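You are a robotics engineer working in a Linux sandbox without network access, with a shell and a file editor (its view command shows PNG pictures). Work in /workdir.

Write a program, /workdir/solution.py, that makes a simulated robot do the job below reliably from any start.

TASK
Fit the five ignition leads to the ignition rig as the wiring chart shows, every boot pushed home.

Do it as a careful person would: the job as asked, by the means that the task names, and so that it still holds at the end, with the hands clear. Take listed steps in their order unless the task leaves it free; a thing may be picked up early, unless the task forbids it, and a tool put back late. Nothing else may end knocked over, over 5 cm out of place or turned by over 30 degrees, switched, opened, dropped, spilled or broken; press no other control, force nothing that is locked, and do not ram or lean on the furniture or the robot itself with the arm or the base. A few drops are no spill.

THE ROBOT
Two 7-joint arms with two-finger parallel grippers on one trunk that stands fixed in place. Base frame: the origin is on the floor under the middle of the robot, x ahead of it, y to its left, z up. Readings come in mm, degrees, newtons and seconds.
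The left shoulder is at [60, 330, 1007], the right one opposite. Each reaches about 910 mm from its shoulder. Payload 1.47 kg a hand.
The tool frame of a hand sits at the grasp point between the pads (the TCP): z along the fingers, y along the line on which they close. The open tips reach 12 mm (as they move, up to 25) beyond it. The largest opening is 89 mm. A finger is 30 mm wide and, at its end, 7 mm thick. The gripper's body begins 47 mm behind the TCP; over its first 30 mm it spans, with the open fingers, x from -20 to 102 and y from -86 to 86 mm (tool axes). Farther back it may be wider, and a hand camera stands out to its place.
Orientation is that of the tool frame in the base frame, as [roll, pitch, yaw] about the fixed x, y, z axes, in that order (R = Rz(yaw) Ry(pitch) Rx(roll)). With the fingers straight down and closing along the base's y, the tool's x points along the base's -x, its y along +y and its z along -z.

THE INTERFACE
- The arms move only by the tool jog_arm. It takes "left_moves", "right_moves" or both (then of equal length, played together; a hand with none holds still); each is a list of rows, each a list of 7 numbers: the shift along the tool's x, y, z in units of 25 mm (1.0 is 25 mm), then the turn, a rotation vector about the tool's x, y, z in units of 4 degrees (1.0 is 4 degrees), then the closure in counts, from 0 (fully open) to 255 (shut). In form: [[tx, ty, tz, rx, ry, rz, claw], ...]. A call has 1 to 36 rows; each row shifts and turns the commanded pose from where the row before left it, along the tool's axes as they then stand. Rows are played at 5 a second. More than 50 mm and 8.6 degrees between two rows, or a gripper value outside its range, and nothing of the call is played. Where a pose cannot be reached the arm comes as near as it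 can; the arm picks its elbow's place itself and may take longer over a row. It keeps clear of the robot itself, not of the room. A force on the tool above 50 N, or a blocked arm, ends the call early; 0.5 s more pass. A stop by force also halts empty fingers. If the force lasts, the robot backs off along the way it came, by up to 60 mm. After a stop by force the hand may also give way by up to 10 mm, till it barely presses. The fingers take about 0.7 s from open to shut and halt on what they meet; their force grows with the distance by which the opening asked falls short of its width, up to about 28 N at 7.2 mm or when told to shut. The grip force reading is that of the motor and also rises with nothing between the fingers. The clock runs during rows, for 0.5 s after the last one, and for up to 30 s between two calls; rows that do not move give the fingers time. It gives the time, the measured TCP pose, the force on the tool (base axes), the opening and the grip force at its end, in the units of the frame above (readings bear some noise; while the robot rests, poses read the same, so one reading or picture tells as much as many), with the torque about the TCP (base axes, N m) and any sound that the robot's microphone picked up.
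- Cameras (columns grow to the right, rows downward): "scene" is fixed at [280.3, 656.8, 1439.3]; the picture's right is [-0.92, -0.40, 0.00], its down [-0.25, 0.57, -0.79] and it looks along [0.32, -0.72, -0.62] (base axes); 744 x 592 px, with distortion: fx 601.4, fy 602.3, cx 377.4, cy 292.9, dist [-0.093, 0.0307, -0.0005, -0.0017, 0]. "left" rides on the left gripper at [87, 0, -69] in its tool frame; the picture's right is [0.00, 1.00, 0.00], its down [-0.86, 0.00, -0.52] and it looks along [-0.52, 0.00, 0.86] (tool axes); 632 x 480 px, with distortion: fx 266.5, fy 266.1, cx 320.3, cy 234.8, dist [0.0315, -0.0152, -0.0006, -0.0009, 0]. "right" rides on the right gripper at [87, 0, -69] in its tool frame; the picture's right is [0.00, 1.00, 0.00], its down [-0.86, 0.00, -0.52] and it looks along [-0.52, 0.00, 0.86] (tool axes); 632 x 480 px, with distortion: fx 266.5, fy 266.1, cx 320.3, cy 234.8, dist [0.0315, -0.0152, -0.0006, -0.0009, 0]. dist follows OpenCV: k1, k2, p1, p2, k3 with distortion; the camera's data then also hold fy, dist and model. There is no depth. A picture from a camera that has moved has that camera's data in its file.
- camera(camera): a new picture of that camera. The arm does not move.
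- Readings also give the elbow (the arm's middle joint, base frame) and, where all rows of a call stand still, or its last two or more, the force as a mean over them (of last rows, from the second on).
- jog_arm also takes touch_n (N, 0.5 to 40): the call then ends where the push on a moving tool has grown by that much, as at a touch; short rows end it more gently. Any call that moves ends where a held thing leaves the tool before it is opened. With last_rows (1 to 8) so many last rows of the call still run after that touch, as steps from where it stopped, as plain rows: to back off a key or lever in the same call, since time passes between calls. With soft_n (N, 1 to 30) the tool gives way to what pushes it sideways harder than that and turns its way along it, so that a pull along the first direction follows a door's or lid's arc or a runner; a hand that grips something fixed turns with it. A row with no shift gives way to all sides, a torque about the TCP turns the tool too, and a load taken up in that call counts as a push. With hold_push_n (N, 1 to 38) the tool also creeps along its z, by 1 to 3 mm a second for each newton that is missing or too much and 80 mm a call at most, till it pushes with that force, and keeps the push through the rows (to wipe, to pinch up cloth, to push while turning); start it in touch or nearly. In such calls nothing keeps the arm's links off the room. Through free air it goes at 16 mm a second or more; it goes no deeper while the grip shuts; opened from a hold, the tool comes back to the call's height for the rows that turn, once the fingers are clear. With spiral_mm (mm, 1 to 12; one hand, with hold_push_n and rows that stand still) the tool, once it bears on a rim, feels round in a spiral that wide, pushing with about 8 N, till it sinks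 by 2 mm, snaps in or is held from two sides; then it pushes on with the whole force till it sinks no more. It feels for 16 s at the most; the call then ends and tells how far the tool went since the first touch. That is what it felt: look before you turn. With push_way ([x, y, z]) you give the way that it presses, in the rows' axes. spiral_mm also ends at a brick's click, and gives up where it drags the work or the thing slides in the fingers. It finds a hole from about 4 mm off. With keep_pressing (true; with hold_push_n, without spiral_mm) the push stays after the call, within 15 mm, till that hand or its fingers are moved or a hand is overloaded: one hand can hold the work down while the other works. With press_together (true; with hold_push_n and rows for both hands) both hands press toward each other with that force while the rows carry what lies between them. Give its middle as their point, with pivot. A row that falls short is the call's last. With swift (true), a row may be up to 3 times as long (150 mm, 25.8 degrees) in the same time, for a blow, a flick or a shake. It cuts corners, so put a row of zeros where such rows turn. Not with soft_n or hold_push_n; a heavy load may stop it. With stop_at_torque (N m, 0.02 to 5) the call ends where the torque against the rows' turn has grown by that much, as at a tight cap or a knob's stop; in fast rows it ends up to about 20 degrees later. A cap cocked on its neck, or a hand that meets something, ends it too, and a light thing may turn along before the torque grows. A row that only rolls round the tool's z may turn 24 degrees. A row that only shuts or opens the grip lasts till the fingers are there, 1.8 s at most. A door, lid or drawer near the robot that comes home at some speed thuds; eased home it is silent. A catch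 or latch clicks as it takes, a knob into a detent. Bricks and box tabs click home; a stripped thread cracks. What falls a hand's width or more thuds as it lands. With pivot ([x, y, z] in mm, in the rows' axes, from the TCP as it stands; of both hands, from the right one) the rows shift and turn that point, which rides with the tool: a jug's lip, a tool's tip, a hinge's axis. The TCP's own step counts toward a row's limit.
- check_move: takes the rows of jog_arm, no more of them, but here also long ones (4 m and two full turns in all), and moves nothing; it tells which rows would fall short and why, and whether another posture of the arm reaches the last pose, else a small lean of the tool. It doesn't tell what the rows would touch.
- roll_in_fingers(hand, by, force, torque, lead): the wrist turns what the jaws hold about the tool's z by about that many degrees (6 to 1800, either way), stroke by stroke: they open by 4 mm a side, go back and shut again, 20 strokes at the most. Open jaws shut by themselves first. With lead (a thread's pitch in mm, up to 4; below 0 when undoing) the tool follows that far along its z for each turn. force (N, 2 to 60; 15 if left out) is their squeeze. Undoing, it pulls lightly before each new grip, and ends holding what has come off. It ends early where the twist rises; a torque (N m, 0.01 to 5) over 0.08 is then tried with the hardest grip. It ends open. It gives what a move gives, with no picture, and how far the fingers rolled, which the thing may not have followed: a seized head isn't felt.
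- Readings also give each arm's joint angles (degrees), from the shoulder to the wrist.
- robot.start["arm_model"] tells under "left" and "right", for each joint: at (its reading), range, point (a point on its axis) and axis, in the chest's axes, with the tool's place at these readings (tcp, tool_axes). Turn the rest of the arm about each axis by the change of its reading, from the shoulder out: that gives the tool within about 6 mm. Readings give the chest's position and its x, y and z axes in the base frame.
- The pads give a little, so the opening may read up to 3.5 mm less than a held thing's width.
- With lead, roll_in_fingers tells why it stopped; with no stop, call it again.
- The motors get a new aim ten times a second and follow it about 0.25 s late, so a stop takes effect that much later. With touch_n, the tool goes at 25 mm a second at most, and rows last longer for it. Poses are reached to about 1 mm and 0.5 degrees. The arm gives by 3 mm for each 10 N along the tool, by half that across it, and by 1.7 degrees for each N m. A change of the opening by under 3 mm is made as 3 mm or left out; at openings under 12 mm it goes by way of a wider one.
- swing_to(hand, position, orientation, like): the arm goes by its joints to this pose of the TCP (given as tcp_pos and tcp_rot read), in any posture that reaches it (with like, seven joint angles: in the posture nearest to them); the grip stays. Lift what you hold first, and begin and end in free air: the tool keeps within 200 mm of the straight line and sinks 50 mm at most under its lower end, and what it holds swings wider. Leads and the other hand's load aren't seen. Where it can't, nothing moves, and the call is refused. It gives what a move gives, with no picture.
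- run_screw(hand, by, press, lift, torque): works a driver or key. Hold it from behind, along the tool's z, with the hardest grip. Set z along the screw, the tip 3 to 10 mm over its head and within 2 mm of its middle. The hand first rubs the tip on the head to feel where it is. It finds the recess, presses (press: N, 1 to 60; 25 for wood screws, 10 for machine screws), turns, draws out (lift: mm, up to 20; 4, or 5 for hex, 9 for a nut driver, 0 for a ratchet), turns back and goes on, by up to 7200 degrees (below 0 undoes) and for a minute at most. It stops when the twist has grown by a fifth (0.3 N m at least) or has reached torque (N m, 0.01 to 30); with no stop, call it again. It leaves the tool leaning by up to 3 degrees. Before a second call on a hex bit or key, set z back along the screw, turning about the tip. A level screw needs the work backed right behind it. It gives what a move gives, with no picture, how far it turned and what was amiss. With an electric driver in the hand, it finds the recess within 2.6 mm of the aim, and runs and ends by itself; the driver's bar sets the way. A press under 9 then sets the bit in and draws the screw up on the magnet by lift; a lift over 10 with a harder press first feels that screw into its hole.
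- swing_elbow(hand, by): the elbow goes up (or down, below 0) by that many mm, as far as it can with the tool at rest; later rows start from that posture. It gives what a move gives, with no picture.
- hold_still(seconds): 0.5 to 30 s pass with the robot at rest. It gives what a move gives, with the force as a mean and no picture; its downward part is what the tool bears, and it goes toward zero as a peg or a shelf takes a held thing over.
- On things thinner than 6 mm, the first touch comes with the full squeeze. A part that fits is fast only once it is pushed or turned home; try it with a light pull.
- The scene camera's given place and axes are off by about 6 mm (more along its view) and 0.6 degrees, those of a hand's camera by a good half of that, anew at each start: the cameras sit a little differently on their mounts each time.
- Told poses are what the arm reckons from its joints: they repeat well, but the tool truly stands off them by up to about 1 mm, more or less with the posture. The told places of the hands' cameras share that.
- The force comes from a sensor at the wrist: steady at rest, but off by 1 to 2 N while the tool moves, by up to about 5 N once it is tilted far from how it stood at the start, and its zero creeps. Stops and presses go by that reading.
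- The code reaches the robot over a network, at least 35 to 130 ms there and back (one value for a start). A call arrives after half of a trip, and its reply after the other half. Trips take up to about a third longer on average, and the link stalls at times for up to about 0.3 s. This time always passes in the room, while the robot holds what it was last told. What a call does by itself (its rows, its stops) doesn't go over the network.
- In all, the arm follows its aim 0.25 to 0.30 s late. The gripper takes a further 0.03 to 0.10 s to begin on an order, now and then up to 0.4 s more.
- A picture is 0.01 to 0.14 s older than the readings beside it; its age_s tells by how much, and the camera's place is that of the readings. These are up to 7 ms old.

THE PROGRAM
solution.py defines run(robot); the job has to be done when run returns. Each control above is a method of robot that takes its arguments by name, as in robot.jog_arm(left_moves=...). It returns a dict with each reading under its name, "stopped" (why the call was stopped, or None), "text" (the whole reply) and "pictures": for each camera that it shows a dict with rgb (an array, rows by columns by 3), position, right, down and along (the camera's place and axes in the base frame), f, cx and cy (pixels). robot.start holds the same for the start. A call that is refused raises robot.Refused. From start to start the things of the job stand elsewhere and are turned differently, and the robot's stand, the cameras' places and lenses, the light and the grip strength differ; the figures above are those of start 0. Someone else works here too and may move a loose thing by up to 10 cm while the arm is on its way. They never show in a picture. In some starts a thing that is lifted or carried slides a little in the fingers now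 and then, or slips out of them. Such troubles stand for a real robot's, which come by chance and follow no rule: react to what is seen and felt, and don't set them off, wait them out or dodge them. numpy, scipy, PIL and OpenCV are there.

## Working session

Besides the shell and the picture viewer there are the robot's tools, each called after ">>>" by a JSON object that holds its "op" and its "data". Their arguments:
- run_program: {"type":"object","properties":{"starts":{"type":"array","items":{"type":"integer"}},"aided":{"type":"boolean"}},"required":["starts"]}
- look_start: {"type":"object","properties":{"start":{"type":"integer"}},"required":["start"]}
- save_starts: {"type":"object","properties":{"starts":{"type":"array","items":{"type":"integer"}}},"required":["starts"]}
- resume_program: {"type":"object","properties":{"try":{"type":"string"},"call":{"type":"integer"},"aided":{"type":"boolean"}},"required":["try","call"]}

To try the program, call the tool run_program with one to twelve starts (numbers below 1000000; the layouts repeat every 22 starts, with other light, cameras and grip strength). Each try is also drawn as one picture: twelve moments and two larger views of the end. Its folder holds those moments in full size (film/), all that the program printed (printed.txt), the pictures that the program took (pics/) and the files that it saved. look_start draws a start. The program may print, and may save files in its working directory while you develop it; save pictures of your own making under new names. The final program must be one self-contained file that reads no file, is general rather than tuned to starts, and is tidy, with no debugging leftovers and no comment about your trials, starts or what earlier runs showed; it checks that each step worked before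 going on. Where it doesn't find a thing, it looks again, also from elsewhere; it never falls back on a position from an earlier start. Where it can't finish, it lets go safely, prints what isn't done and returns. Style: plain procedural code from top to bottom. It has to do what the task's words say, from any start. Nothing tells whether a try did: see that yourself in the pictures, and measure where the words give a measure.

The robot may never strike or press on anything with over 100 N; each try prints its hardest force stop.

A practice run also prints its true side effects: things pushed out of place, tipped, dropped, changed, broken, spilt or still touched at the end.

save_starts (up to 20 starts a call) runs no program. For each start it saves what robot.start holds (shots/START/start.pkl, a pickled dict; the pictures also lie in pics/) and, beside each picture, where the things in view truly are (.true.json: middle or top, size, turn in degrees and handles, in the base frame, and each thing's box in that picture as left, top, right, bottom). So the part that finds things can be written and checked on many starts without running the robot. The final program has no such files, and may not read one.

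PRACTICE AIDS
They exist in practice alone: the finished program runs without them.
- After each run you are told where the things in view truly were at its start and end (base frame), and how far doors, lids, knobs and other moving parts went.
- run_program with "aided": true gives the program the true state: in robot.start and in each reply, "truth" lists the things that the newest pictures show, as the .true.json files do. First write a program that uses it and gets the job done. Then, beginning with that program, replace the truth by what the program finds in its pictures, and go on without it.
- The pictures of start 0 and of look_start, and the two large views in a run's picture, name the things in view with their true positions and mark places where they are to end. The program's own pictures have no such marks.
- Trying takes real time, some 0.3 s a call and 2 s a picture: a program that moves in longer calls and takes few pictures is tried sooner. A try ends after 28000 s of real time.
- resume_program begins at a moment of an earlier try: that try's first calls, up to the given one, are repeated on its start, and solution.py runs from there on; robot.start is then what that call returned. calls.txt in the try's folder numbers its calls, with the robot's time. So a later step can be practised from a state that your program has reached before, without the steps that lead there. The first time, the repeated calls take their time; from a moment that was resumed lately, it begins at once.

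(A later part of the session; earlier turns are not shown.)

>>> {"op": "run_program", "data": {"starts": [132,133,134,135,136,159,138,139,140,141,164,143]}}

```text
start 132: the program ran to its end; ended at 665 s after 402 calls; force stops 0; side effects: none; picture: runs/034_start132/film.png
truly, at the start (base frame, mm): plug lead middle [474.0, -155.0, 744.0]; long boot middle [478.0, 119.0, 748.0], turned -2.0 degrees; short boot middle [464.0, -419.0, 747.0], turned -1.0 degrees; plug lead middle [520.0, -17.0, 744.0]; long boot middle [524.0, 257.0, 748.0], turned -1.0 degrees; short boot middle [511.0, -281.0, 747.0], turned -1.0 degrees; plug lead middle [602.0, 28.0, 744.0]; long boot middle [628.0, 301.0, 748.0], turned -6.0 degrees; short boot middle [571.0, -234.0, 747.0], turned -6.0 degrees; plug lead middle [687.0, -169.0, 744.0]; long boot middle [672.0, 104.0, 748.0], turned -4.0 degrees; short boot middle [726.0, -430.0, 747.0], turned 9.0 degrees; coil lead middle [681.0, -192.0, 746.0]; short boot middle [705.0, -25.0, 747.0], turned -9.0 degrees; short boot middle [646.0, -357.0, 747.0], turned 168.0 degrees
truly, at the end (base frame, mm): plug lead middle [590.0, -64.0, 781.0]; long boot middle [706.0, 100.0, 798.0], turned -88.0 degrees; short boot middle [710.0, -225.0, 798.0], turned 91.0 degrees; plug lead middle [577.0, 24.0, 779.0]; long boot middle [706.0, 160.0, 798.0], turned -87.0 degrees; short boot middle [710.0, -105.0, 798.0], turned 93.0 degrees; plug lead middle [569.0, -51.0, 772.0]; long boot middle [706.0, 40.0, 798.0], turned -88.0 degrees; short boot middle [710.0, -135.0, 798.0], turned 91.0 degrees; plug lead middle [570.0, -109.0, 769.0]; long boot middle [707.0, -20.0, 798.0], turned -89.0 degrees;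 short boot middle [709.0, -196.0, 798.0], turned 94.0 degrees; coil lead middle [620.0, -235.0, 793.0]; short boot middle [710.0, -165.0, 798.0], turned -90.0 degrees; short boot middle [709.0, -305.0, 798.0], turned -90.0 degrees; box of valve collets middle [630.0, -670.0, 756.0], turned -90.0 degrees
All five leads are fitted.

start 133: the program ran to its end; ended at 725 s after 443 calls; force stops 0; side effects: none; picture: runs/034_start133/film.png
truly, at the start (base frame, mm): plug lead middle [424.0, 30.0, 744.0]; long boot middle [429.0, 304.0, 748.0], turned -2.0 degrees; short boot middle [413.0, -233.0, 747.0], turned -2.0 degrees; plug lead middle [477.0, -20.0, 744.0]; long boot middle [473.0, 254.0, 748.0], turned 0.0 degrees; short boot middle [476.0, -284.0, 747.0], turned 0.0 degrees; plug lead middle [519.0, 0.0, 744.0]; long boot middle [516.0, 274.0, 748.0], turned 0.0 degrees; short boot middle [516.0, -264.0, 747.0], turned 0.0 degrees; plug lead middle [597.0, -121.0, 744.0]; long boot middle [623.0, 152.0, 748.0], turned -7.0 degrees; short boot middle [570.0, -383.0, 747.0], turned -5.0 degrees; coil lead middle [583.0, -197.0, 747.0]; short boot middle [490.0, -59.0, 753.0], turned 41.0 degrees; short boot middle [636.0, -355.0, 747.0], turned -167.0 degrees
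truly, at the end (base frame, mm): plug lead middle [540.0, -14.0, 782.0]; long boot middle [657.0, 150.0, 798.0], turned -88.0 degrees; short boot middle [660.0, -175.0, 798.0], turned 91.0 degrees; plug lead middle [527.0, 75.0, 779.0]; long boot middle [656.0, 210.0, 798.0], turned -88.0 degrees; short boot middle [660.0, -55.0, 798.0], turned 92.0 degrees; plug lead middle [519.0, 0.0, 772.0]; long boot middle [657.0, 90.0, 798.0], turned -88.0 degrees; short boot middle [660.0, -85.0, 798.0], turned 91.0 degrees; plug lead middle [520.0, -57.0, 769.0]; long boot middle [657.0, 30.0, 798.0], turned -87.0 degrees; short boot middle [660.0, -146.0, 798.0], turned 94.0 degrees; coil lead middle [570.0, -186.0, 792.0]; short boot middle [660.0, -115.0, 798.0], turned -90.0 degrees; short boot middle [660.0, -255.0, 798.0], turned -91.0 degrees; box of valve collets middle [580.0, -620.0, 756.0], turned -90.0 degrees
All five leads are fitted.

start 134: the program ran to its end; ended at 749 s after 441 calls; force stops 0; side effects: none; picture: runs/034_start134/film.png
truly, at the start (base frame, mm): plug lead middle [321.0, 38.0, 744.0]; long boot middle [321.0, 312.0, 748.0], turned -1.0 degrees; short boot middle [315.0, -225.0, 747.0], turned -1.0 degrees; plug lead middle [463.0, -100.0, 746.0]; long boot middle [441.0, 172.0, 749.0], turned 7.0 degrees; short boot middle [455.0, -363.0, 747.0], turned -1.0 degrees; plug lead middle [484.0, 85.0, 744.0]; long boot middle [517.0, 357.0, 748.0], turned -5.0 degrees; short boot middle [472.0, -177.0, 752.0], turned 16.0 degrees; plug lead middle [416.0, 0.0, 744.0]; long boot middle [403.0, 274.0, 748.0], turned 2.0 degrees; short boot middle [424.0, -263.0, 747.0], turned 4.0 degrees; coil lead middle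 [486.0, -104.0, 744.0]; short boot middle [497.0, 64.0, 747.0], turned -4.0 degrees; short boot middle [472.0, -272.0, 747.0], turned -4.0 degrees
truly, at the end (base frame, mm): plug lead middle [427.0, 74.0, 778.0]; long boot middle [556.0, 210.0, 798.0], turned -87.0 degrees; short boot middle [560.0, -55.0, 798.0], turned 93.0 degrees; plug lead middle [421.0, -59.0, 769.0]; long boot middle [556.0, 30.0, 798.0], turned 88.0 degrees; short boot middle [560.0, -145.0, 798.0], turned 92.0 degrees; plug lead middle [420.0, -1.0, 771.0]; long boot middle [556.0, 90.0, 798.0], turned -88.0 degrees; short boot middle [560.0, -85.0, 798.0], turned 91.0 degrees; plug lead middle [440.0, -14.0, 781.0]; long boot middle [557.0, 150.0, 798.0], turned -88.0 degrees; short boot middle [560.0, -175.0, 798.0], turned 92.0 degrees; coil lead middle [471.0, -186.0, 791.0]; short boot middle [560.0, -115.0, 798.0], turned -88.0 degrees; short boot middle [560.0, -255.0, 798.0], turned 93.0 degrees; box of valve collets middle [480.0, -620.0, 756.0], turned -90.0 degrees
All five leads are fitted.

start 135: the program ran to its end; ended at 659 s after 427 calls; force stops 0; side effects: none; picture: runs/034_start135/film.png
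truly, at the start (base frame, mm): plug lead middle [316.0, 24.0, 744.0]; long boot middle [319.0, 298.0, 748.0], turned -1.0 degrees; short boot middle [307.0, -239.0, 747.0], turned -1.0 degrees; plug lead middle [491.0, -82.0, 744.0]; long boot middle [502.0, 192.0, 748.0], turned -3.0 degrees; short boot middle [474.0, -345.0, 747.0], turned -3.0 degrees; plug lead middle [392.0, 32.0, 744.0]; long boot middle [413.0, 305.0, 748.0], turned -5.0 degrees; short boot middle [366.0, -231.0, 747.0], turned -5.0 degrees; plug lead middle [445.0, 28.0, 744.0]; long boot middle [460.0, 301.0, 748.0], turned -4.0 degrees; short boot middle [425.0, -235.0, 747.0], turned -4.0 degrees; coil lead middle [524.0, -132.0, 744.0]; short boot middle [525.0, 36.0, 747.0], turned -1.0 degrees; short boot middle [520.0, -301.0, 747.0], turned -1.0 degrees
truly, at the end (base frame, mm): plug lead middle [428.0, 124.0, 780.0]; long boot middle [557.0, 260.0, 798.0], turned -87.0 degrees; short boot middle [560.0, -5.0, 798.0], turned 93.0 degrees; plug lead middle [422.0, -6.0, 769.0]; long boot middle [557.0, 80.0, 798.0], turned -89.0 degrees; short boot middle [560.0, -96.0, 798.0], turned 95.0 degrees; plug lead middle [420.0, 49.0, 772.0]; long boot middle [557.0, 140.0, 798.0], turned -88.0 degrees; short boot middle [560.0, -35.0, 798.0], turned 91.0 degrees; plug lead middle [439.0, 36.0, 782.0]; long boot middle [556.0, 200.0, 798.0], turned -88.0 degrees; short boot middle [560.0, -125.0, 798.0], turned 91.0 degrees; coil lead middle [471.0, -136.0, 792.0]; short boot middle [560.0, -65.0, 798.0], turned -88.0 degrees; short boot middle [560.0, -205.0, 798.0], turned 89.0 degrees; box of valve collets middle [480.0, -570.0, 756.0], turned -90.0 degrees
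All five leads are fitted.

start 136: the program ran to its end; ended at 738 s after 450 calls; force stops 0; side effects: none; picture: runs/034_start136/film.png
truly, at the start (base frame, mm): plug lead middle [338.0, 107.0, 744.0]; long boot middle [319.0, 381.0, 748.0], turned 3.0 degrees; short boot middle [351.0, -156.0, 747.0], turned 3.0 degrees; plug lead middle [448.0, -65.0, 744.0]; long boot middle [489.0, 206.0, 748.0], turned -9.0 degrees; short boot middle [388.0, -321.0, 747.0], turned -17.0 degrees; plug lead middle [403.0, 75.0, 744.0]; long boot middle [391.0, 348.0, 748.0], turned 2.0 degrees; short boot middle [410.0, -189.0, 747.0], turned 2.0 degrees; plug lead middle [455.0, 8.0, 747.0]; long boot middle [438.0, 279.0, 748.0], turned -2.0 degrees; short boot middle [541.0, -235.0, 749.0], turned 24.0 degrees; coil lead middle [527.0, -88.0, 744.0]; short boot middle [533.0, 80.0, 747.0], turned -3.0 degrees; short boot middle [518.0, -257.0, 748.0], turned -2.0 degrees
truly, at the end (base frame, mm): plug lead middle [427.0, 124.0, 780.0]; long boot middle [557.0, 260.0, 798.0], turned -88.0 degrees; short boot middle [560.0, -5.0, 798.0], turned 92.0 degrees; plug lead middle [440.0, 37.0, 782.0]; long boot middle [557.0, 200.0, 798.0], turned -88.0 degrees; short boot middle [560.0, -125.0, 798.0], turned 91.0 degrees; plug lead middle [419.0, 47.0, 772.0]; long boot middle [557.0, 140.0, 798.0], turned -89.0 degrees; short boot middle [560.0, -35.0, 798.0], turned 92.0 degrees; plug lead middle [420.0, -10.0, 769.0]; long boot middle [556.0, 80.0, 798.0], turned -88.0 degrees; short boot middle [560.0, -96.0, 798.0], turned 93.0 degrees; coil lead middle [471.0, -136.0, 791.0]; short boot middle [560.0, -65.0, 798.0], turned -89.0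 degrees; short boot middle [560.0, -205.0, 798.0], turned 92.0 degrees; box of valve collets middle [480.0, -570.0, 756.0], turned -90.0 degrees
All five leads are fitted.

start 159: the program ran to its end; ended at 1080 s after 624 calls; force stops 0; side effects: none; picture: runs/034_start159/film.png
truly, at the start (base frame, mm): plug lead middle [333.0, 61.0, 744.0]; long boot middle [331.0, 335.0, 748.0], turned 0.0 degrees; short boot middle [328.0, -202.0, 747.0], turned 0.0 degrees; plug lead middle [474.0, 204.0, 745.0]; long boot middle [411.0, 471.0, 748.0], turned 13.0 degrees; short boot middle [523.0, -55.0, 754.0], turned 10.0 degrees; plug lead middle [522.0, 5.0, 744.0]; long boot middle [486.0, 277.0, 748.0], turned 8.0 degrees; short boot middle [554.0, -256.0, 747.0], turned 9.0 degrees; plug lead middle [436.0, 101.0, 744.0]; long boot middle [454.0, 374.0, 749.0], turned -10.0 degrees; short boot middle [420.0, -162.0, 747.0], turned -3.0 degrees; coil lead middle [507.0, -70.0, 747.0]; short boot middle [554.0, 92.0, 748.0], turned 169.0 degrees; short boot middle [483.0, -236.0, 747.0], turned -5.0 degrees
truly, at the end (base frame, mm): plug lead middle [420.0, 99.0, 771.0]; long boot middle [557.0, 190.0, 798.0], turned -89.0 degrees; short boot middle [560.0, 15.0, 798.0], turned 91.0 degrees; plug lead middle [428.0, 176.0, 779.0]; long boot middle [557.0, 310.0, 798.0], turned -89.0 degrees; short boot middle [560.0, 45.0, 798.0], turned 92.0 degrees; plug lead middle [425.0, 43.0, 770.0]; long boot middle [556.0, 130.0, 798.0], turned -90.0 degrees; short boot middle [560.0, -46.0, 798.0], turned 94.0 degrees; plug lead middle [436.0, 86.0, 783.0]; long boot middle [556.0, 250.0, 798.0], turned -91.0 degrees; short boot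 middle [560.0, -75.0, 798.0], turned -91.0 degrees; coil lead middle [471.0, -86.0, 794.0]; short boot middle [560.0, -15.0, 798.0], turned -90.0 degrees; short boot middle [560.0, -155.0, 798.0], turned -89.0 degrees; box of valve collets middle [480.0, -520.0, 756.0], turned -90.0 degrees
Trying again, as a finger came down on something.
Trying again, as the lead does not lie free.
Trying again, as the lead slipped out of the right hand.
Trying again, as a boot is no longer where it was seen.
All five leads are fitted.

start 138: the program ran to its end; ended at 1498 s after 782 calls; force stops 0; side effects: none; picture: runs/034_start138/film.png
truly, at the start (base frame, mm): plug lead middle [488.0, -86.0, 744.0]; long boot middle [554.0, 181.0, 750.0], turned 175.0 degrees; short boot middle [430.0, -343.0, 750.0], turned -177.0 degrees; plug lead middle [407.0, 33.0, 744.0]; long boot middle [392.0, 307.0, 748.0], turned 3.0 degrees; short boot middle [416.0, -230.0, 747.0], turned 3.0 degrees; plug lead middle [465.0, -1.0, 744.0]; long boot middle [465.0, 273.0, 748.0], turned -1.0 degrees; short boot middle [445.0, -263.0, 754.0], turned 7.0 degrees; plug lead middle [464.0, -15.0, 748.0]; long boot middle [485.0, 257.0, 748.0], turned 171.0 degrees; short boot middle [487.0, -276.0, 747.0], turned -173.0 degrees; coil lead middle [586.0, -110.0, 744.0]; short boot middle [583.0, 58.0, 747.0], turned 1.0 degrees; short boot middle [587.0, -279.0, 747.0], turned 1.0 degrees
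truly, at the end (base frame, mm): plug lead middle [475.0, 72.0, 785.0]; long boot middle [607.0, 210.0, 798.0], turned -92.0 degrees; short boot middle [610.0, -55.0, 798.0], turned -90.0 degrees; plug lead middle [487.0, -14.0, 785.0]; long boot middle [607.0, 150.0, 798.0], turned 92.0 degrees; short boot middle [610.0, -175.0, 798.0], turned -88.0 degrees; plug lead middle [471.0, -44.0, 772.0]; long boot middle [607.0, 30.0, 798.0], turned -89.0 degrees; short boot middle [610.0, -146.0, 798.0], turned 95.0 degrees; plug lead middle [470.0, -12.0, 774.0]; long boot middle [607.0, 90.0, 798.0], turned 91.0 degrees; short boot middle [610.0, -85.0, 798.0], turned 89.0 degrees; coil lead middle [522.0, -183.0, 797.0]; short boot middle [610.0, -255.0, 798.0], turned -89.0 degrees; short boot middle [610.0, -115.0, 798.0], turned -91.0 degrees; box of valve collets middle [530.0, -620.0, 756.0], turned -90.0 degrees
Trying again, as the lead slipped out of the right hand.
Trying again, as socket B is out of reach with this grip.
Trying again, as a finger came down on something.
All five leads are fitted.

start 139: the program ran to its end; ended at 693 s after 439 calls; force stops 0; side effects: none; picture: runs/034_start139/film.png
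truly, at the start (base frame, mm): plug lead middle [326.0, 87.0, 744.0]; long boot middle [321.0, 361.0, 748.0], turned 0.0 degrees; short boot middle [325.0, -176.0, 747.0], turned 0.0 degrees; plug lead middle [375.0, 71.0, 744.0]; long boot middle [370.0, 345.0, 748.0], turned 0.0 degrees; short boot middle [374.0, -192.0, 747.0], turned 0.0 degrees; plug lead middle [463.0, -8.0, 744.0]; long boot middle [476.0, 266.0, 748.0], turned -3.0 degrees; short boot middle [445.0, -271.0, 747.0], turned -3.0 degrees; plug lead middle [534.0, 31.0, 744.0]; long boot middle [521.0, 305.0, 748.0], turned 2.0 degrees; short boot middle [541.0, -232.0, 747.0], turned 2.0 degrees; coil lead middle [508.0, -61.0, 744.0]; short boot middle [518.0, 108.0, 747.0], turned -4.0 degrees; short boot middle [494.0, -229.0, 747.0], turned -4.0 degrees
truly, at the end (base frame, mm): plug lead middle [428.0, 174.0, 780.0]; long boot middle [557.0, 310.0, 798.0], turned -88.0 degrees; short boot middle [560.0, 45.0, 798.0], turned 93.0 degrees; plug lead middle [439.0, 89.0, 781.0]; long boot middle [557.0, 250.0, 798.0], turned -88.0 degrees; short boot middle [560.0, -75.0, 798.0], turned 90.0 degrees; plug lead middle [420.0, 100.0, 769.0]; long boot middle [556.0, 190.0, 798.0], turned -88.0 degrees; short boot middle [560.0, 15.0, 798.0], turned 92.0 degrees; plug lead middle [431.0, 57.0, 770.0]; long boot middle [556.0, 130.0, 798.0], turned -90.0 degrees; short boot middle [560.0, -46.0, 798.0], turned 94.0 degrees; coil lead middle [471.0, -85.0, 793.0]; short boot middle [560.0, -15.0, 798.0], turned -90.0 degrees; short boot middle [560.0, -155.0, 798.0], turned -91.0 degrees; box of valve collets middle [480.0, -520.0, 756.0], turned -90.0 degrees
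All five leads are fitted.

start 140: the program ran to its end; ended at 646 s after 410 calls; force stops 0; side effects: none; picture: runs/034_start140/film.png
truly, at the start (base frame, mm): plug lead middle [462.0, 93.0, 745.0]; long boot middle [468.0, 365.0, 748.0], turned -4.0 degrees; short boot middle [433.0, -166.0, 748.0], turned -15.0 degrees; plug lead middle [462.0, 3.0, 749.0]; long boot middle [449.0, 276.0, 754.0], turned -167.0 degrees; short boot middle [463.0, -260.0, 747.0], turned 2.0 degrees; plug lead middle [515.0, 0.0, 744.0]; long boot middle [515.0, 273.0, 748.0], turned -1.0 degrees; short boot middle [510.0, -264.0, 747.0], turned -1.0 degrees; plug lead middle [561.0, 102.0, 744.0]; long boot middle [556.0, 375.0, 748.0], turned 0.0 degrees; short boot middle [560.0, -162.0, 747.0], turned 0.0 degrees; coil lead middle [608.0, -43.0, 744.0]; short boot middle [582.0, 124.0, 747.0], turned 8.0 degrees; short boot middle [631.0, -210.0, 747.0], turned 8.0 degrees
truly, at the end (base frame, mm): plug lead middle [537.0, -15.0, 782.0]; long boot middle [656.0, 150.0, 798.0], turned -90.0 degrees; short boot middle [660.0, -175.0, 798.0], turned -92.0 degrees; plug lead middle [520.0, -4.0, 775.0]; long boot middle [657.0, 90.0, 798.0], turned 88.0 degrees; short boot middle [660.0, -85.0, 798.0], turned 89.0 degrees; plug lead middle [528.0, 74.0, 778.0]; long boot middle [657.0, 210.0, 798.0], turned -87.0 degrees; short boot middle [660.0, -55.0, 797.0], turned 93.0 degrees; plug lead middle [521.0, -57.0, 768.0]; long boot middle [657.0, 30.0, 798.0], turned -90.0 degrees; short boot middle [660.0, -146.0, 798.0], turned 95.0 degrees; coil lead middle [571.0, -185.0, 788.0]; short boot middle [659.0, -115.0, 798.0], turned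 -88.0 degrees; short boot middle [660.0, -255.0, 798.0], turned 102.0 degrees; box of valve collets middle [580.0, -620.0, 756.0], turned -90.0 degrees
All five leads are fitted.

start 141: the program ran to its end; ended at 760 s after 466 calls; force stops 0; side effects: none; picture: runs/034_start141/film.png
truly, at the start (base frame, mm): plug lead middle [374.0, 72.0, 744.0]; long boot middle [382.0, 345.0, 748.0], turned -2.0 degrees; short boot middle [361.0, -192.0, 747.0], turned -2.0 degrees; plug lead middle [416.0, 49.0, 744.0]; long boot middle [424.0, 323.0, 748.0], turned -2.0 degrees; short boot middle [402.0, -214.0, 747.0], turned -2.0 degrees; plug lead middle [468.0, 140.0, 744.0]; long boot middle [481.0, 413.0, 748.0], turned -3.0 degrees; short boot middle [450.0, -123.0, 747.0], turned -3.0 degrees; plug lead middle [538.0, -64.0, 748.0]; long boot middle [505.0, 208.0, 748.0], turned 8.0 degrees; short boot middle [546.0, -327.0, 749.0], turned -179.0 degrees; coil lead middle [549.0, -5.0, 745.0]; short boot middle [577.0, 160.0, 747.0], turned -8.0 degrees; short boot middle [494.0, -164.0, 748.0], turned 156.0 degrees
truly, at the end (base frame, mm): plug lead middle [477.0, 124.0, 781.0]; long boot middle [606.0, 260.0, 798.0], turned -88.0 degrees; short boot middle [610.0, -5.0, 798.0], turned 92.0 degrees; plug lead middle [469.0, 50.0, 772.0]; long boot middle [606.0, 140.0, 798.0], turned -88.0 degrees; short boot middle [610.0, -35.0, 798.0], turned 91.0 degrees; plug lead middle [490.0, 36.0, 784.0]; long boot middle [607.0, 200.0, 798.0], turned -88.0 degrees; short boot middle [610.0, -125.0, 798.0], turned 90.0 degrees; plug lead middle [471.0, -5.0, 771.0]; long boot middle [607.0, 80.0, 798.0], turned -93.0 degrees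; short boot middle [610.0, -96.0, 798.0], turned -88.0 degrees; coil lead middle [521.0, -135.0, 793.0]; short boot middle [610.0, -65.0, 798.0], turned -89.0 degrees; short boot middle [610.0, -205.0, 798.0], turned 91.0 degrees; box of valve collets middle [530.0, -570.0, 756.0], turned -90.0 degrees
All five leads are fitted.

start 164: the program ran to its end; ended at 664 s after 420 calls; force stops 0; side effects: none; picture: runs/034_start164/film.png
truly, at the start (base frame, mm): plug lead middle [421.0, 149.0, 744.0]; long boot middle [417.0, 423.0, 748.0], turned 0.0 degrees; short boot middle [418.0, -115.0, 747.0], turned 0.0 degrees; plug lead middle [503.0, 2.0, 744.0]; long boot middle [477.0, 275.0, 748.0], turned 5.0 degrees; short boot middle [540.0, -260.0, 747.0], turned 10.0 degrees; plug lead middle [558.0, 66.0, 746.0]; long boot middle [603.0, 329.0, 748.0], turned 0.0 degrees; short boot middle [420.0, -149.0, 748.0], turned -55.0 degrees; plug lead middle [583.0, -14.0, 746.0]; long boot middle [538.0, 256.0, 748.0], turned 7.0 degrees; short boot middle [626.0, -274.0, 747.0], turned 10.0 degrees; coil lead middle [617.0, 18.0, 748.0]; short boot middle [640.0, 185.0, 747.0], turned 178.0 degrees; short boot middle [574.0, -144.0, 748.0], turned -20.0 degrees
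truly, at the end (base frame, mm): plug lead middle [540.0, 86.0, 781.0]; long boot middle [656.0, 250.0, 798.0], turned -88.0 degrees; short boot middle [660.0, -75.0, 798.0], turned 91.0 degrees; plug lead middle [528.0, 174.0, 780.0]; long boot middle [657.0, 310.0, 798.0], turned -88.0 degrees; short boot middle [660.0, 45.0, 798.0], turned 93.0 degrees; plug lead middle [520.0, 100.0, 770.0]; long boot middle [657.0, 190.0, 798.0], turned -89.0 degrees; short boot middle [660.0, 15.0, 798.0], turned 91.0 degrees; plug lead middle [528.0, 32.0, 769.0]; long boot middle [657.0, 130.0, 798.0], turned -89.0 degrees; short boot middle [660.0, -46.0, 798.0], turned 95.0 degrees; coil lead middle [571.0, -84.0, 794.0]; short boot middle [660.0, -15.0, 798.0], turned 90.0 degrees; short boot middle [660.0, -155.0, 798.0], turned 89.0 degrees; box of valve collets middle [580.0, -520.0, 756.0], turned -90.0 degrees
All five leads are fitted.

start 143: the program ran to its end; ended at 750 s after 461 calls; force stops 0; side effects: none; picture: runs/034_start143/film.png
truly, at the start (base frame, mm): plug lead middle [472.0, 15.0, 744.0]; long boot middle [465.0, 288.0, 748.0], turned 1.0 degrees; short boot middle [474.0, -249.0, 747.0], turned 1.0 degrees; plug lead middle [583.0, 107.0, 746.0]; long boot middle [634.0, 375.0, 748.0], turned -11.0 degrees; short boot middle [503.0, -144.0, 748.0], turned -30.0 degrees; plug lead middle [548.0, 40.0, 744.0]; long boot middle [548.0, 314.0, 748.0], turned -1.0 degrees; short boot middle [557.0, -224.0, 747.0], turned 5.0 degrees; plug lead middle [607.0, -72.0, 744.0]; long boot middle [636.0, 200.0, 748.0], turned -7.0 degrees; short boot middle [574.0, -334.0, 747.0], turned -7.0 degrees; coil lead middle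 [666.0, -54.0, 744.0]; short boot middle [650.0, 114.0, 747.0], turned 5.0 degrees; short boot middle [679.0, -222.0, 747.0], turned 5.0 degrees
truly, at the end (base frame, mm): plug lead middle [570.0, 25.0, 783.0]; long boot middle [707.0, 90.0, 798.0], turned -90.0 degrees; short boot middle [710.0, -85.0, 798.0], turned 92.0 degrees; plug lead middle [580.0, 64.0, 777.0]; long boot middle [706.0, 210.0, 798.0], turned -90.0 degrees; short boot middle [710.0, -55.0, 798.0], turned 94.0 degrees; plug lead middle [588.0, -12.0, 782.0]; long boot middle [707.0, 150.0, 798.0], turned -88.0 degrees; short boot middle [709.0, -175.0, 798.0], turned 87.0 degrees; plug lead middle [571.0, -59.0, 768.0]; long boot middle [706.0, 30.0, 798.0], turned -89.0 degrees; short boot middle [710.0, -146.0, 798.0], turned 95.0 degrees; coil lead middle [621.0, -186.0, 793.0]; short boot middle [709.0, -115.0, 798.0], turned 90.0 degrees; short boot middle [710.0, -255.0, 798.0], turned 90.0 degrees; box of valve collets middle [630.0, -620.0, 756.0], turned -90.0 degrees
Trying again, as a finger came down on something.
Trying again, as the lead slipped out of the right hand.
Trying again, as the lead slipped out of the right hand.
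All five leads are fitted.
```

View /workdir/runs/034_start138/film.png

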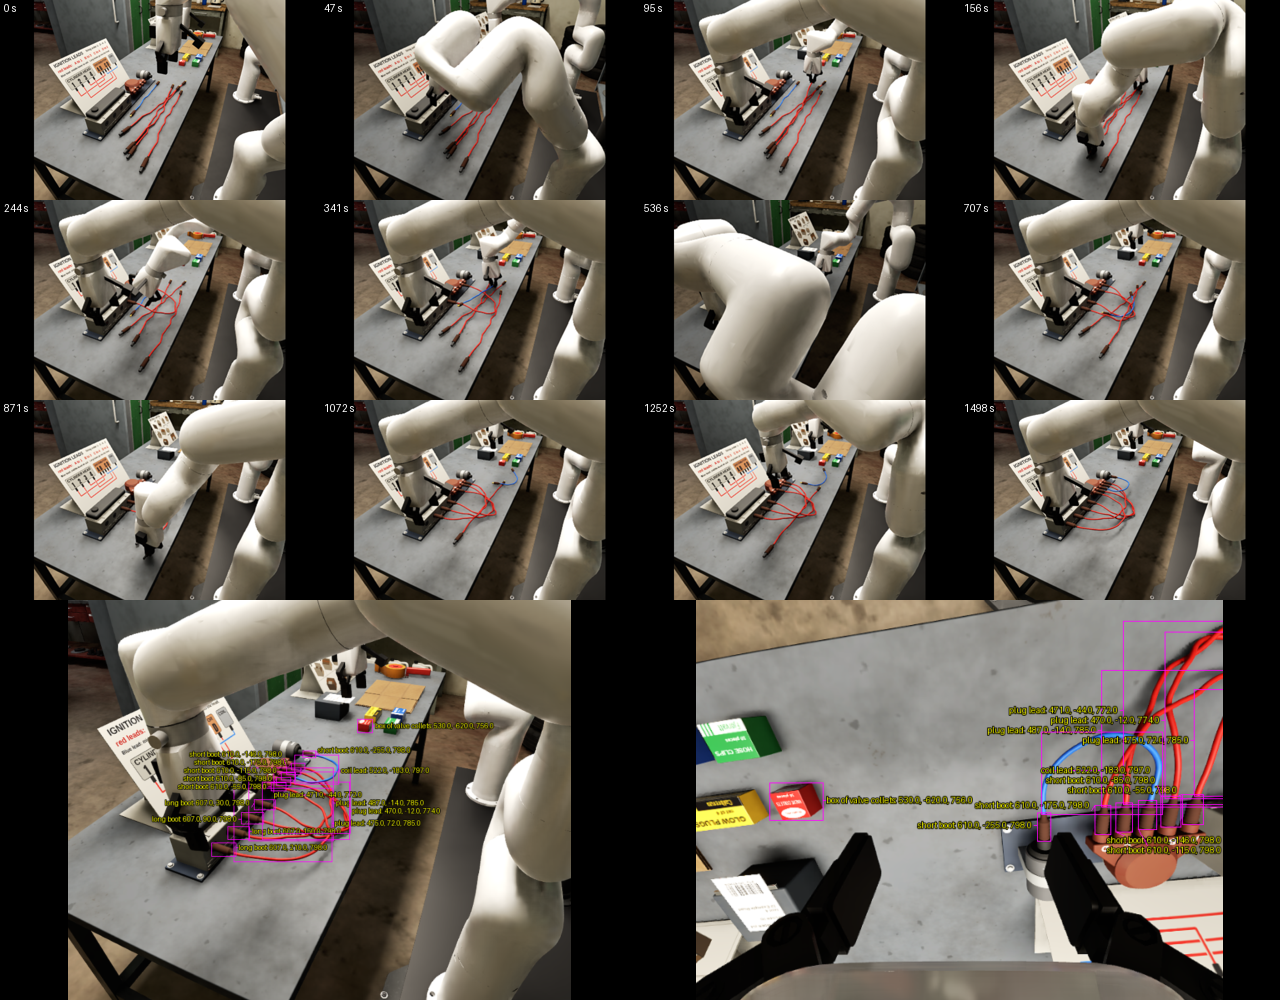

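```bash
cd /workdir; head -c 1200 runs/034_start143/calls.txt; echo; for s in 159 138 143; do echo == $s; grep -n -i -E "left the|slip|thud|leaves" runs/034_start$s/calls.txt | cut -c1-260; done; for r in runs/028_start114 runs/031_start137 runs/032_start121; do echo == $r; grep -B6 "slipped" $r/log.txt | cut -c1-220; done
```

```text
1 3.1 s swing_to
2 5.7 s swing_to
3 8.1 s jog_arm
4 8.2 s camera
5 10.7 s jog_arm
6 10.7 s camera
7 13.8 s jog_arm
8 13.9 s camera
9 16.6 s jog_arm
10 16.6 s camera
11 19.0 s jog_arm
12 19.1 s camera
13 21.9 s jog_arm
14 21.9 s camera
15 24.3 s jog_arm
16 24.4 s camera
17 26.9 s jog_arm
18 26.9 s camera
19 29.4 s jog_arm
20 32.6 s jog_arm
21 32.6 s camera
22 35.5 s jog_arm
23 35.6 s camera
24 38.2 s jog_arm
25 38.2 s camera
26 41.1 s jog_arm
27 41.1 s camera
28 43.6 s jog_arm
29 43.7 s camera
30 46.1 s jog_arm
31 48.0 s swing_to
32 51.0 s jog_arm
33 51.0 s camera
34 52.1 s jog_arm
35 54.9 s jog_arm
36 57.1 s jog_arm
37 57.1 s camera
38 59.4 s jog_arm
39 59.5 s camera
40 61.7 s jog_arm
41 61.8 s camera
42 64.0 s jog_arm
43 64.1 s camera
44 75.2 s jog_arm
45 75.3 s camera
46 79.3 s jog_arm
47 79.4 s camera
48 82.8 s jog_arm
49 85.8 s jog_arm
50 87.0 s jog_arm
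51 91.0 s jog_arm
52 91.1 s camera
53 94.2 s jog_arm
54 94.2 s camera
55 96.8 s jog_arm
56 99.8 s jog_arm
57 101.0 s jog_arm
58 102.6 s jog_arm
59 105.7 s jog_arm
60 107.7 s jog_arm
61 111.5 s jog_arm
62 112.8 s jog_arm
63 115.8 s jog_arm
64 115.9 s camera
65 117.5 s jog_arm
66 119.9 s jog_arm
67 120.7 s jog_arm
68 121.5 s jog_a
== 159
== 138
== 143
== runs/028_start114
  #81 178.6 set_opening R [-178.8 -405.   -29.5] [-97.4  -0.1 -14.1] F [ 0.1 -0.3  0.7] w 15.5 J [ -23   11    2  139   -5   44 -100]  
  #82 180.2 fit_red L [-125.5  108.6   -9.2] [ 81.8  -0.  -14. ] F [ 0.1  0.6 -0.1] w 12.1 J [ 47  14  -9 137 -16  17 -45] R [-178.1 -403.2   -9.6] [-97.5  -0.1 -14.1] F [-0.3 -1.2 -0.3] w 15.5 J [ -23    8    2  139   -
  #83 183.1 goes_taut L [-124.   118.6   -8.4] [ 81.7  -0.1 -14. ] F [-0.  -2.2 -0.1] w 12.1 J [ 46  13  -9 138 -16  17 -47] row 12 (left hand): the force on the tool changed by as much as was asked; the  
   TAUT 462.8 470.5 True
  #84 185.1 fit_red L [-123.6   88.8   65.3] [ 81.8  -0.  -14. ] F [-0.3  0.4 -0.7] w 12.1 J [ 47   6  -7 132 -13  31 -47] R [-177.9 -371.2   65.9] [-97.4  -0.1 -14.1] F [-0.1 -0.6 -0.2] w 15.5 J [-20  -4   4 137  -2  60
  #85 187.1 fit_red R [-141.  -243.    66.2] [-60.7  -0.4  -8.7] F [-0.4 -0.6 -0.1] w 0.0 J [  -9   -4   14  139   -3   54 -113] L [-127.4  169.2   65.9] [67.9  0.1 -8.7] F [ 0.5 -0.3 -0.3] w 12.1 J [ 40  -1  -9 140  -3 
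SETBACK the lead slipped out of the right hand
== runs/031_start137
  #250 423.7 close_on R [ -19.7 -233.6  -30.4] [-80.9   0.1   7.1] F [ 0.3  0.  -0.1] w 23.2 J [ 12  21  -2 130   1  23 -90]  
  #251 425.1 set_opening R [ -19.8 -233.7  -30.4] [-80.9   0.1   7.1] F [ 0.3 -0.1 -0.1] w 15.2 J [ 12  21  -2 130   1  23 -90]  
  #252 426.6 fit_red L [-83.3 279.7 -12.3] [97.9  0.1  0.1] F [ 0.2 -0.3  0.1] w 11.5 J [ 19  12 -10 137   4  32 -76] R [ -19.6 -231.5  -10.9] [-80.9   0.1   7.1] F [ 0.1 -0.2 -0.4] w 15.2 J [ 12  18  -2 129   1  26 -90]
  #253 429.4 goes_taut L [-85.2 289.6 -12.8] [97.9 -0.   0. ] F [ 0.8 -2.9 -0.3] w 11.5 J [ 18  11 -10 138   4  32 -78] row 11 (left hand): the force on the tool changed by as much as was asked; the  
   TAUT 462.5 470.0 True
  #254 431.3 fit_red L [-84.7 262.6  57.4] [97.9  0.5  0.1] F [ 0.2  1.5 -2.7] w 11.5 J [ 20   3  -9 134   0  44 -71] R [ -19.1 -202.6   60. ] [-80.7  -0.1   7.2] F [ 0.3 -0.1 -0.3] w 0.0 J [ 14  10  -1 126   0  37 -86] 
SETBACK the lead slipped out of the right hand
== runs/032_start121
  #311 pic 61 right ['hover', 'aim_at_boot']
   GRASP right 8.0 along -1.0 turn 0.0 lean 0.0 roll 21.0 depth 0.4
  #312 499.4 close_on R [ -57.9 -109.    -1.9] [-81.2   0.1  21.1] F [-0.1  0.1 -0.4] w 23.6 J [  1  30   8 115 -15  15 -78]  
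  #313 502.4 close_on R [ -49.  -107.8  -28. ] [-81.2   0.1  21.1] F [-0.1 -0.3  0.5] w 23.6 J [  2  35   7 112 -16  12 -77]  
  #314 503.7 set_opening R [ -49.  -107.8  -28. ] [-81.7   0.1  21.1] F [-0.1 -0.1  0.1] w 15.6 J [  3  35   6 112 -16  12 -76]  
  #315 505.8 carry_to R [ -48.5 -108.3    6.7] [-81.7   0.1  21.1] F [-0.2 -0.1  0. ] w 0.0 J [  1  30   8 112 -15  17 -78] row 9 (right hand): the held thing left the tool; the commanded pose is now the 
SETBACK the lead slipped out of the right hand
```

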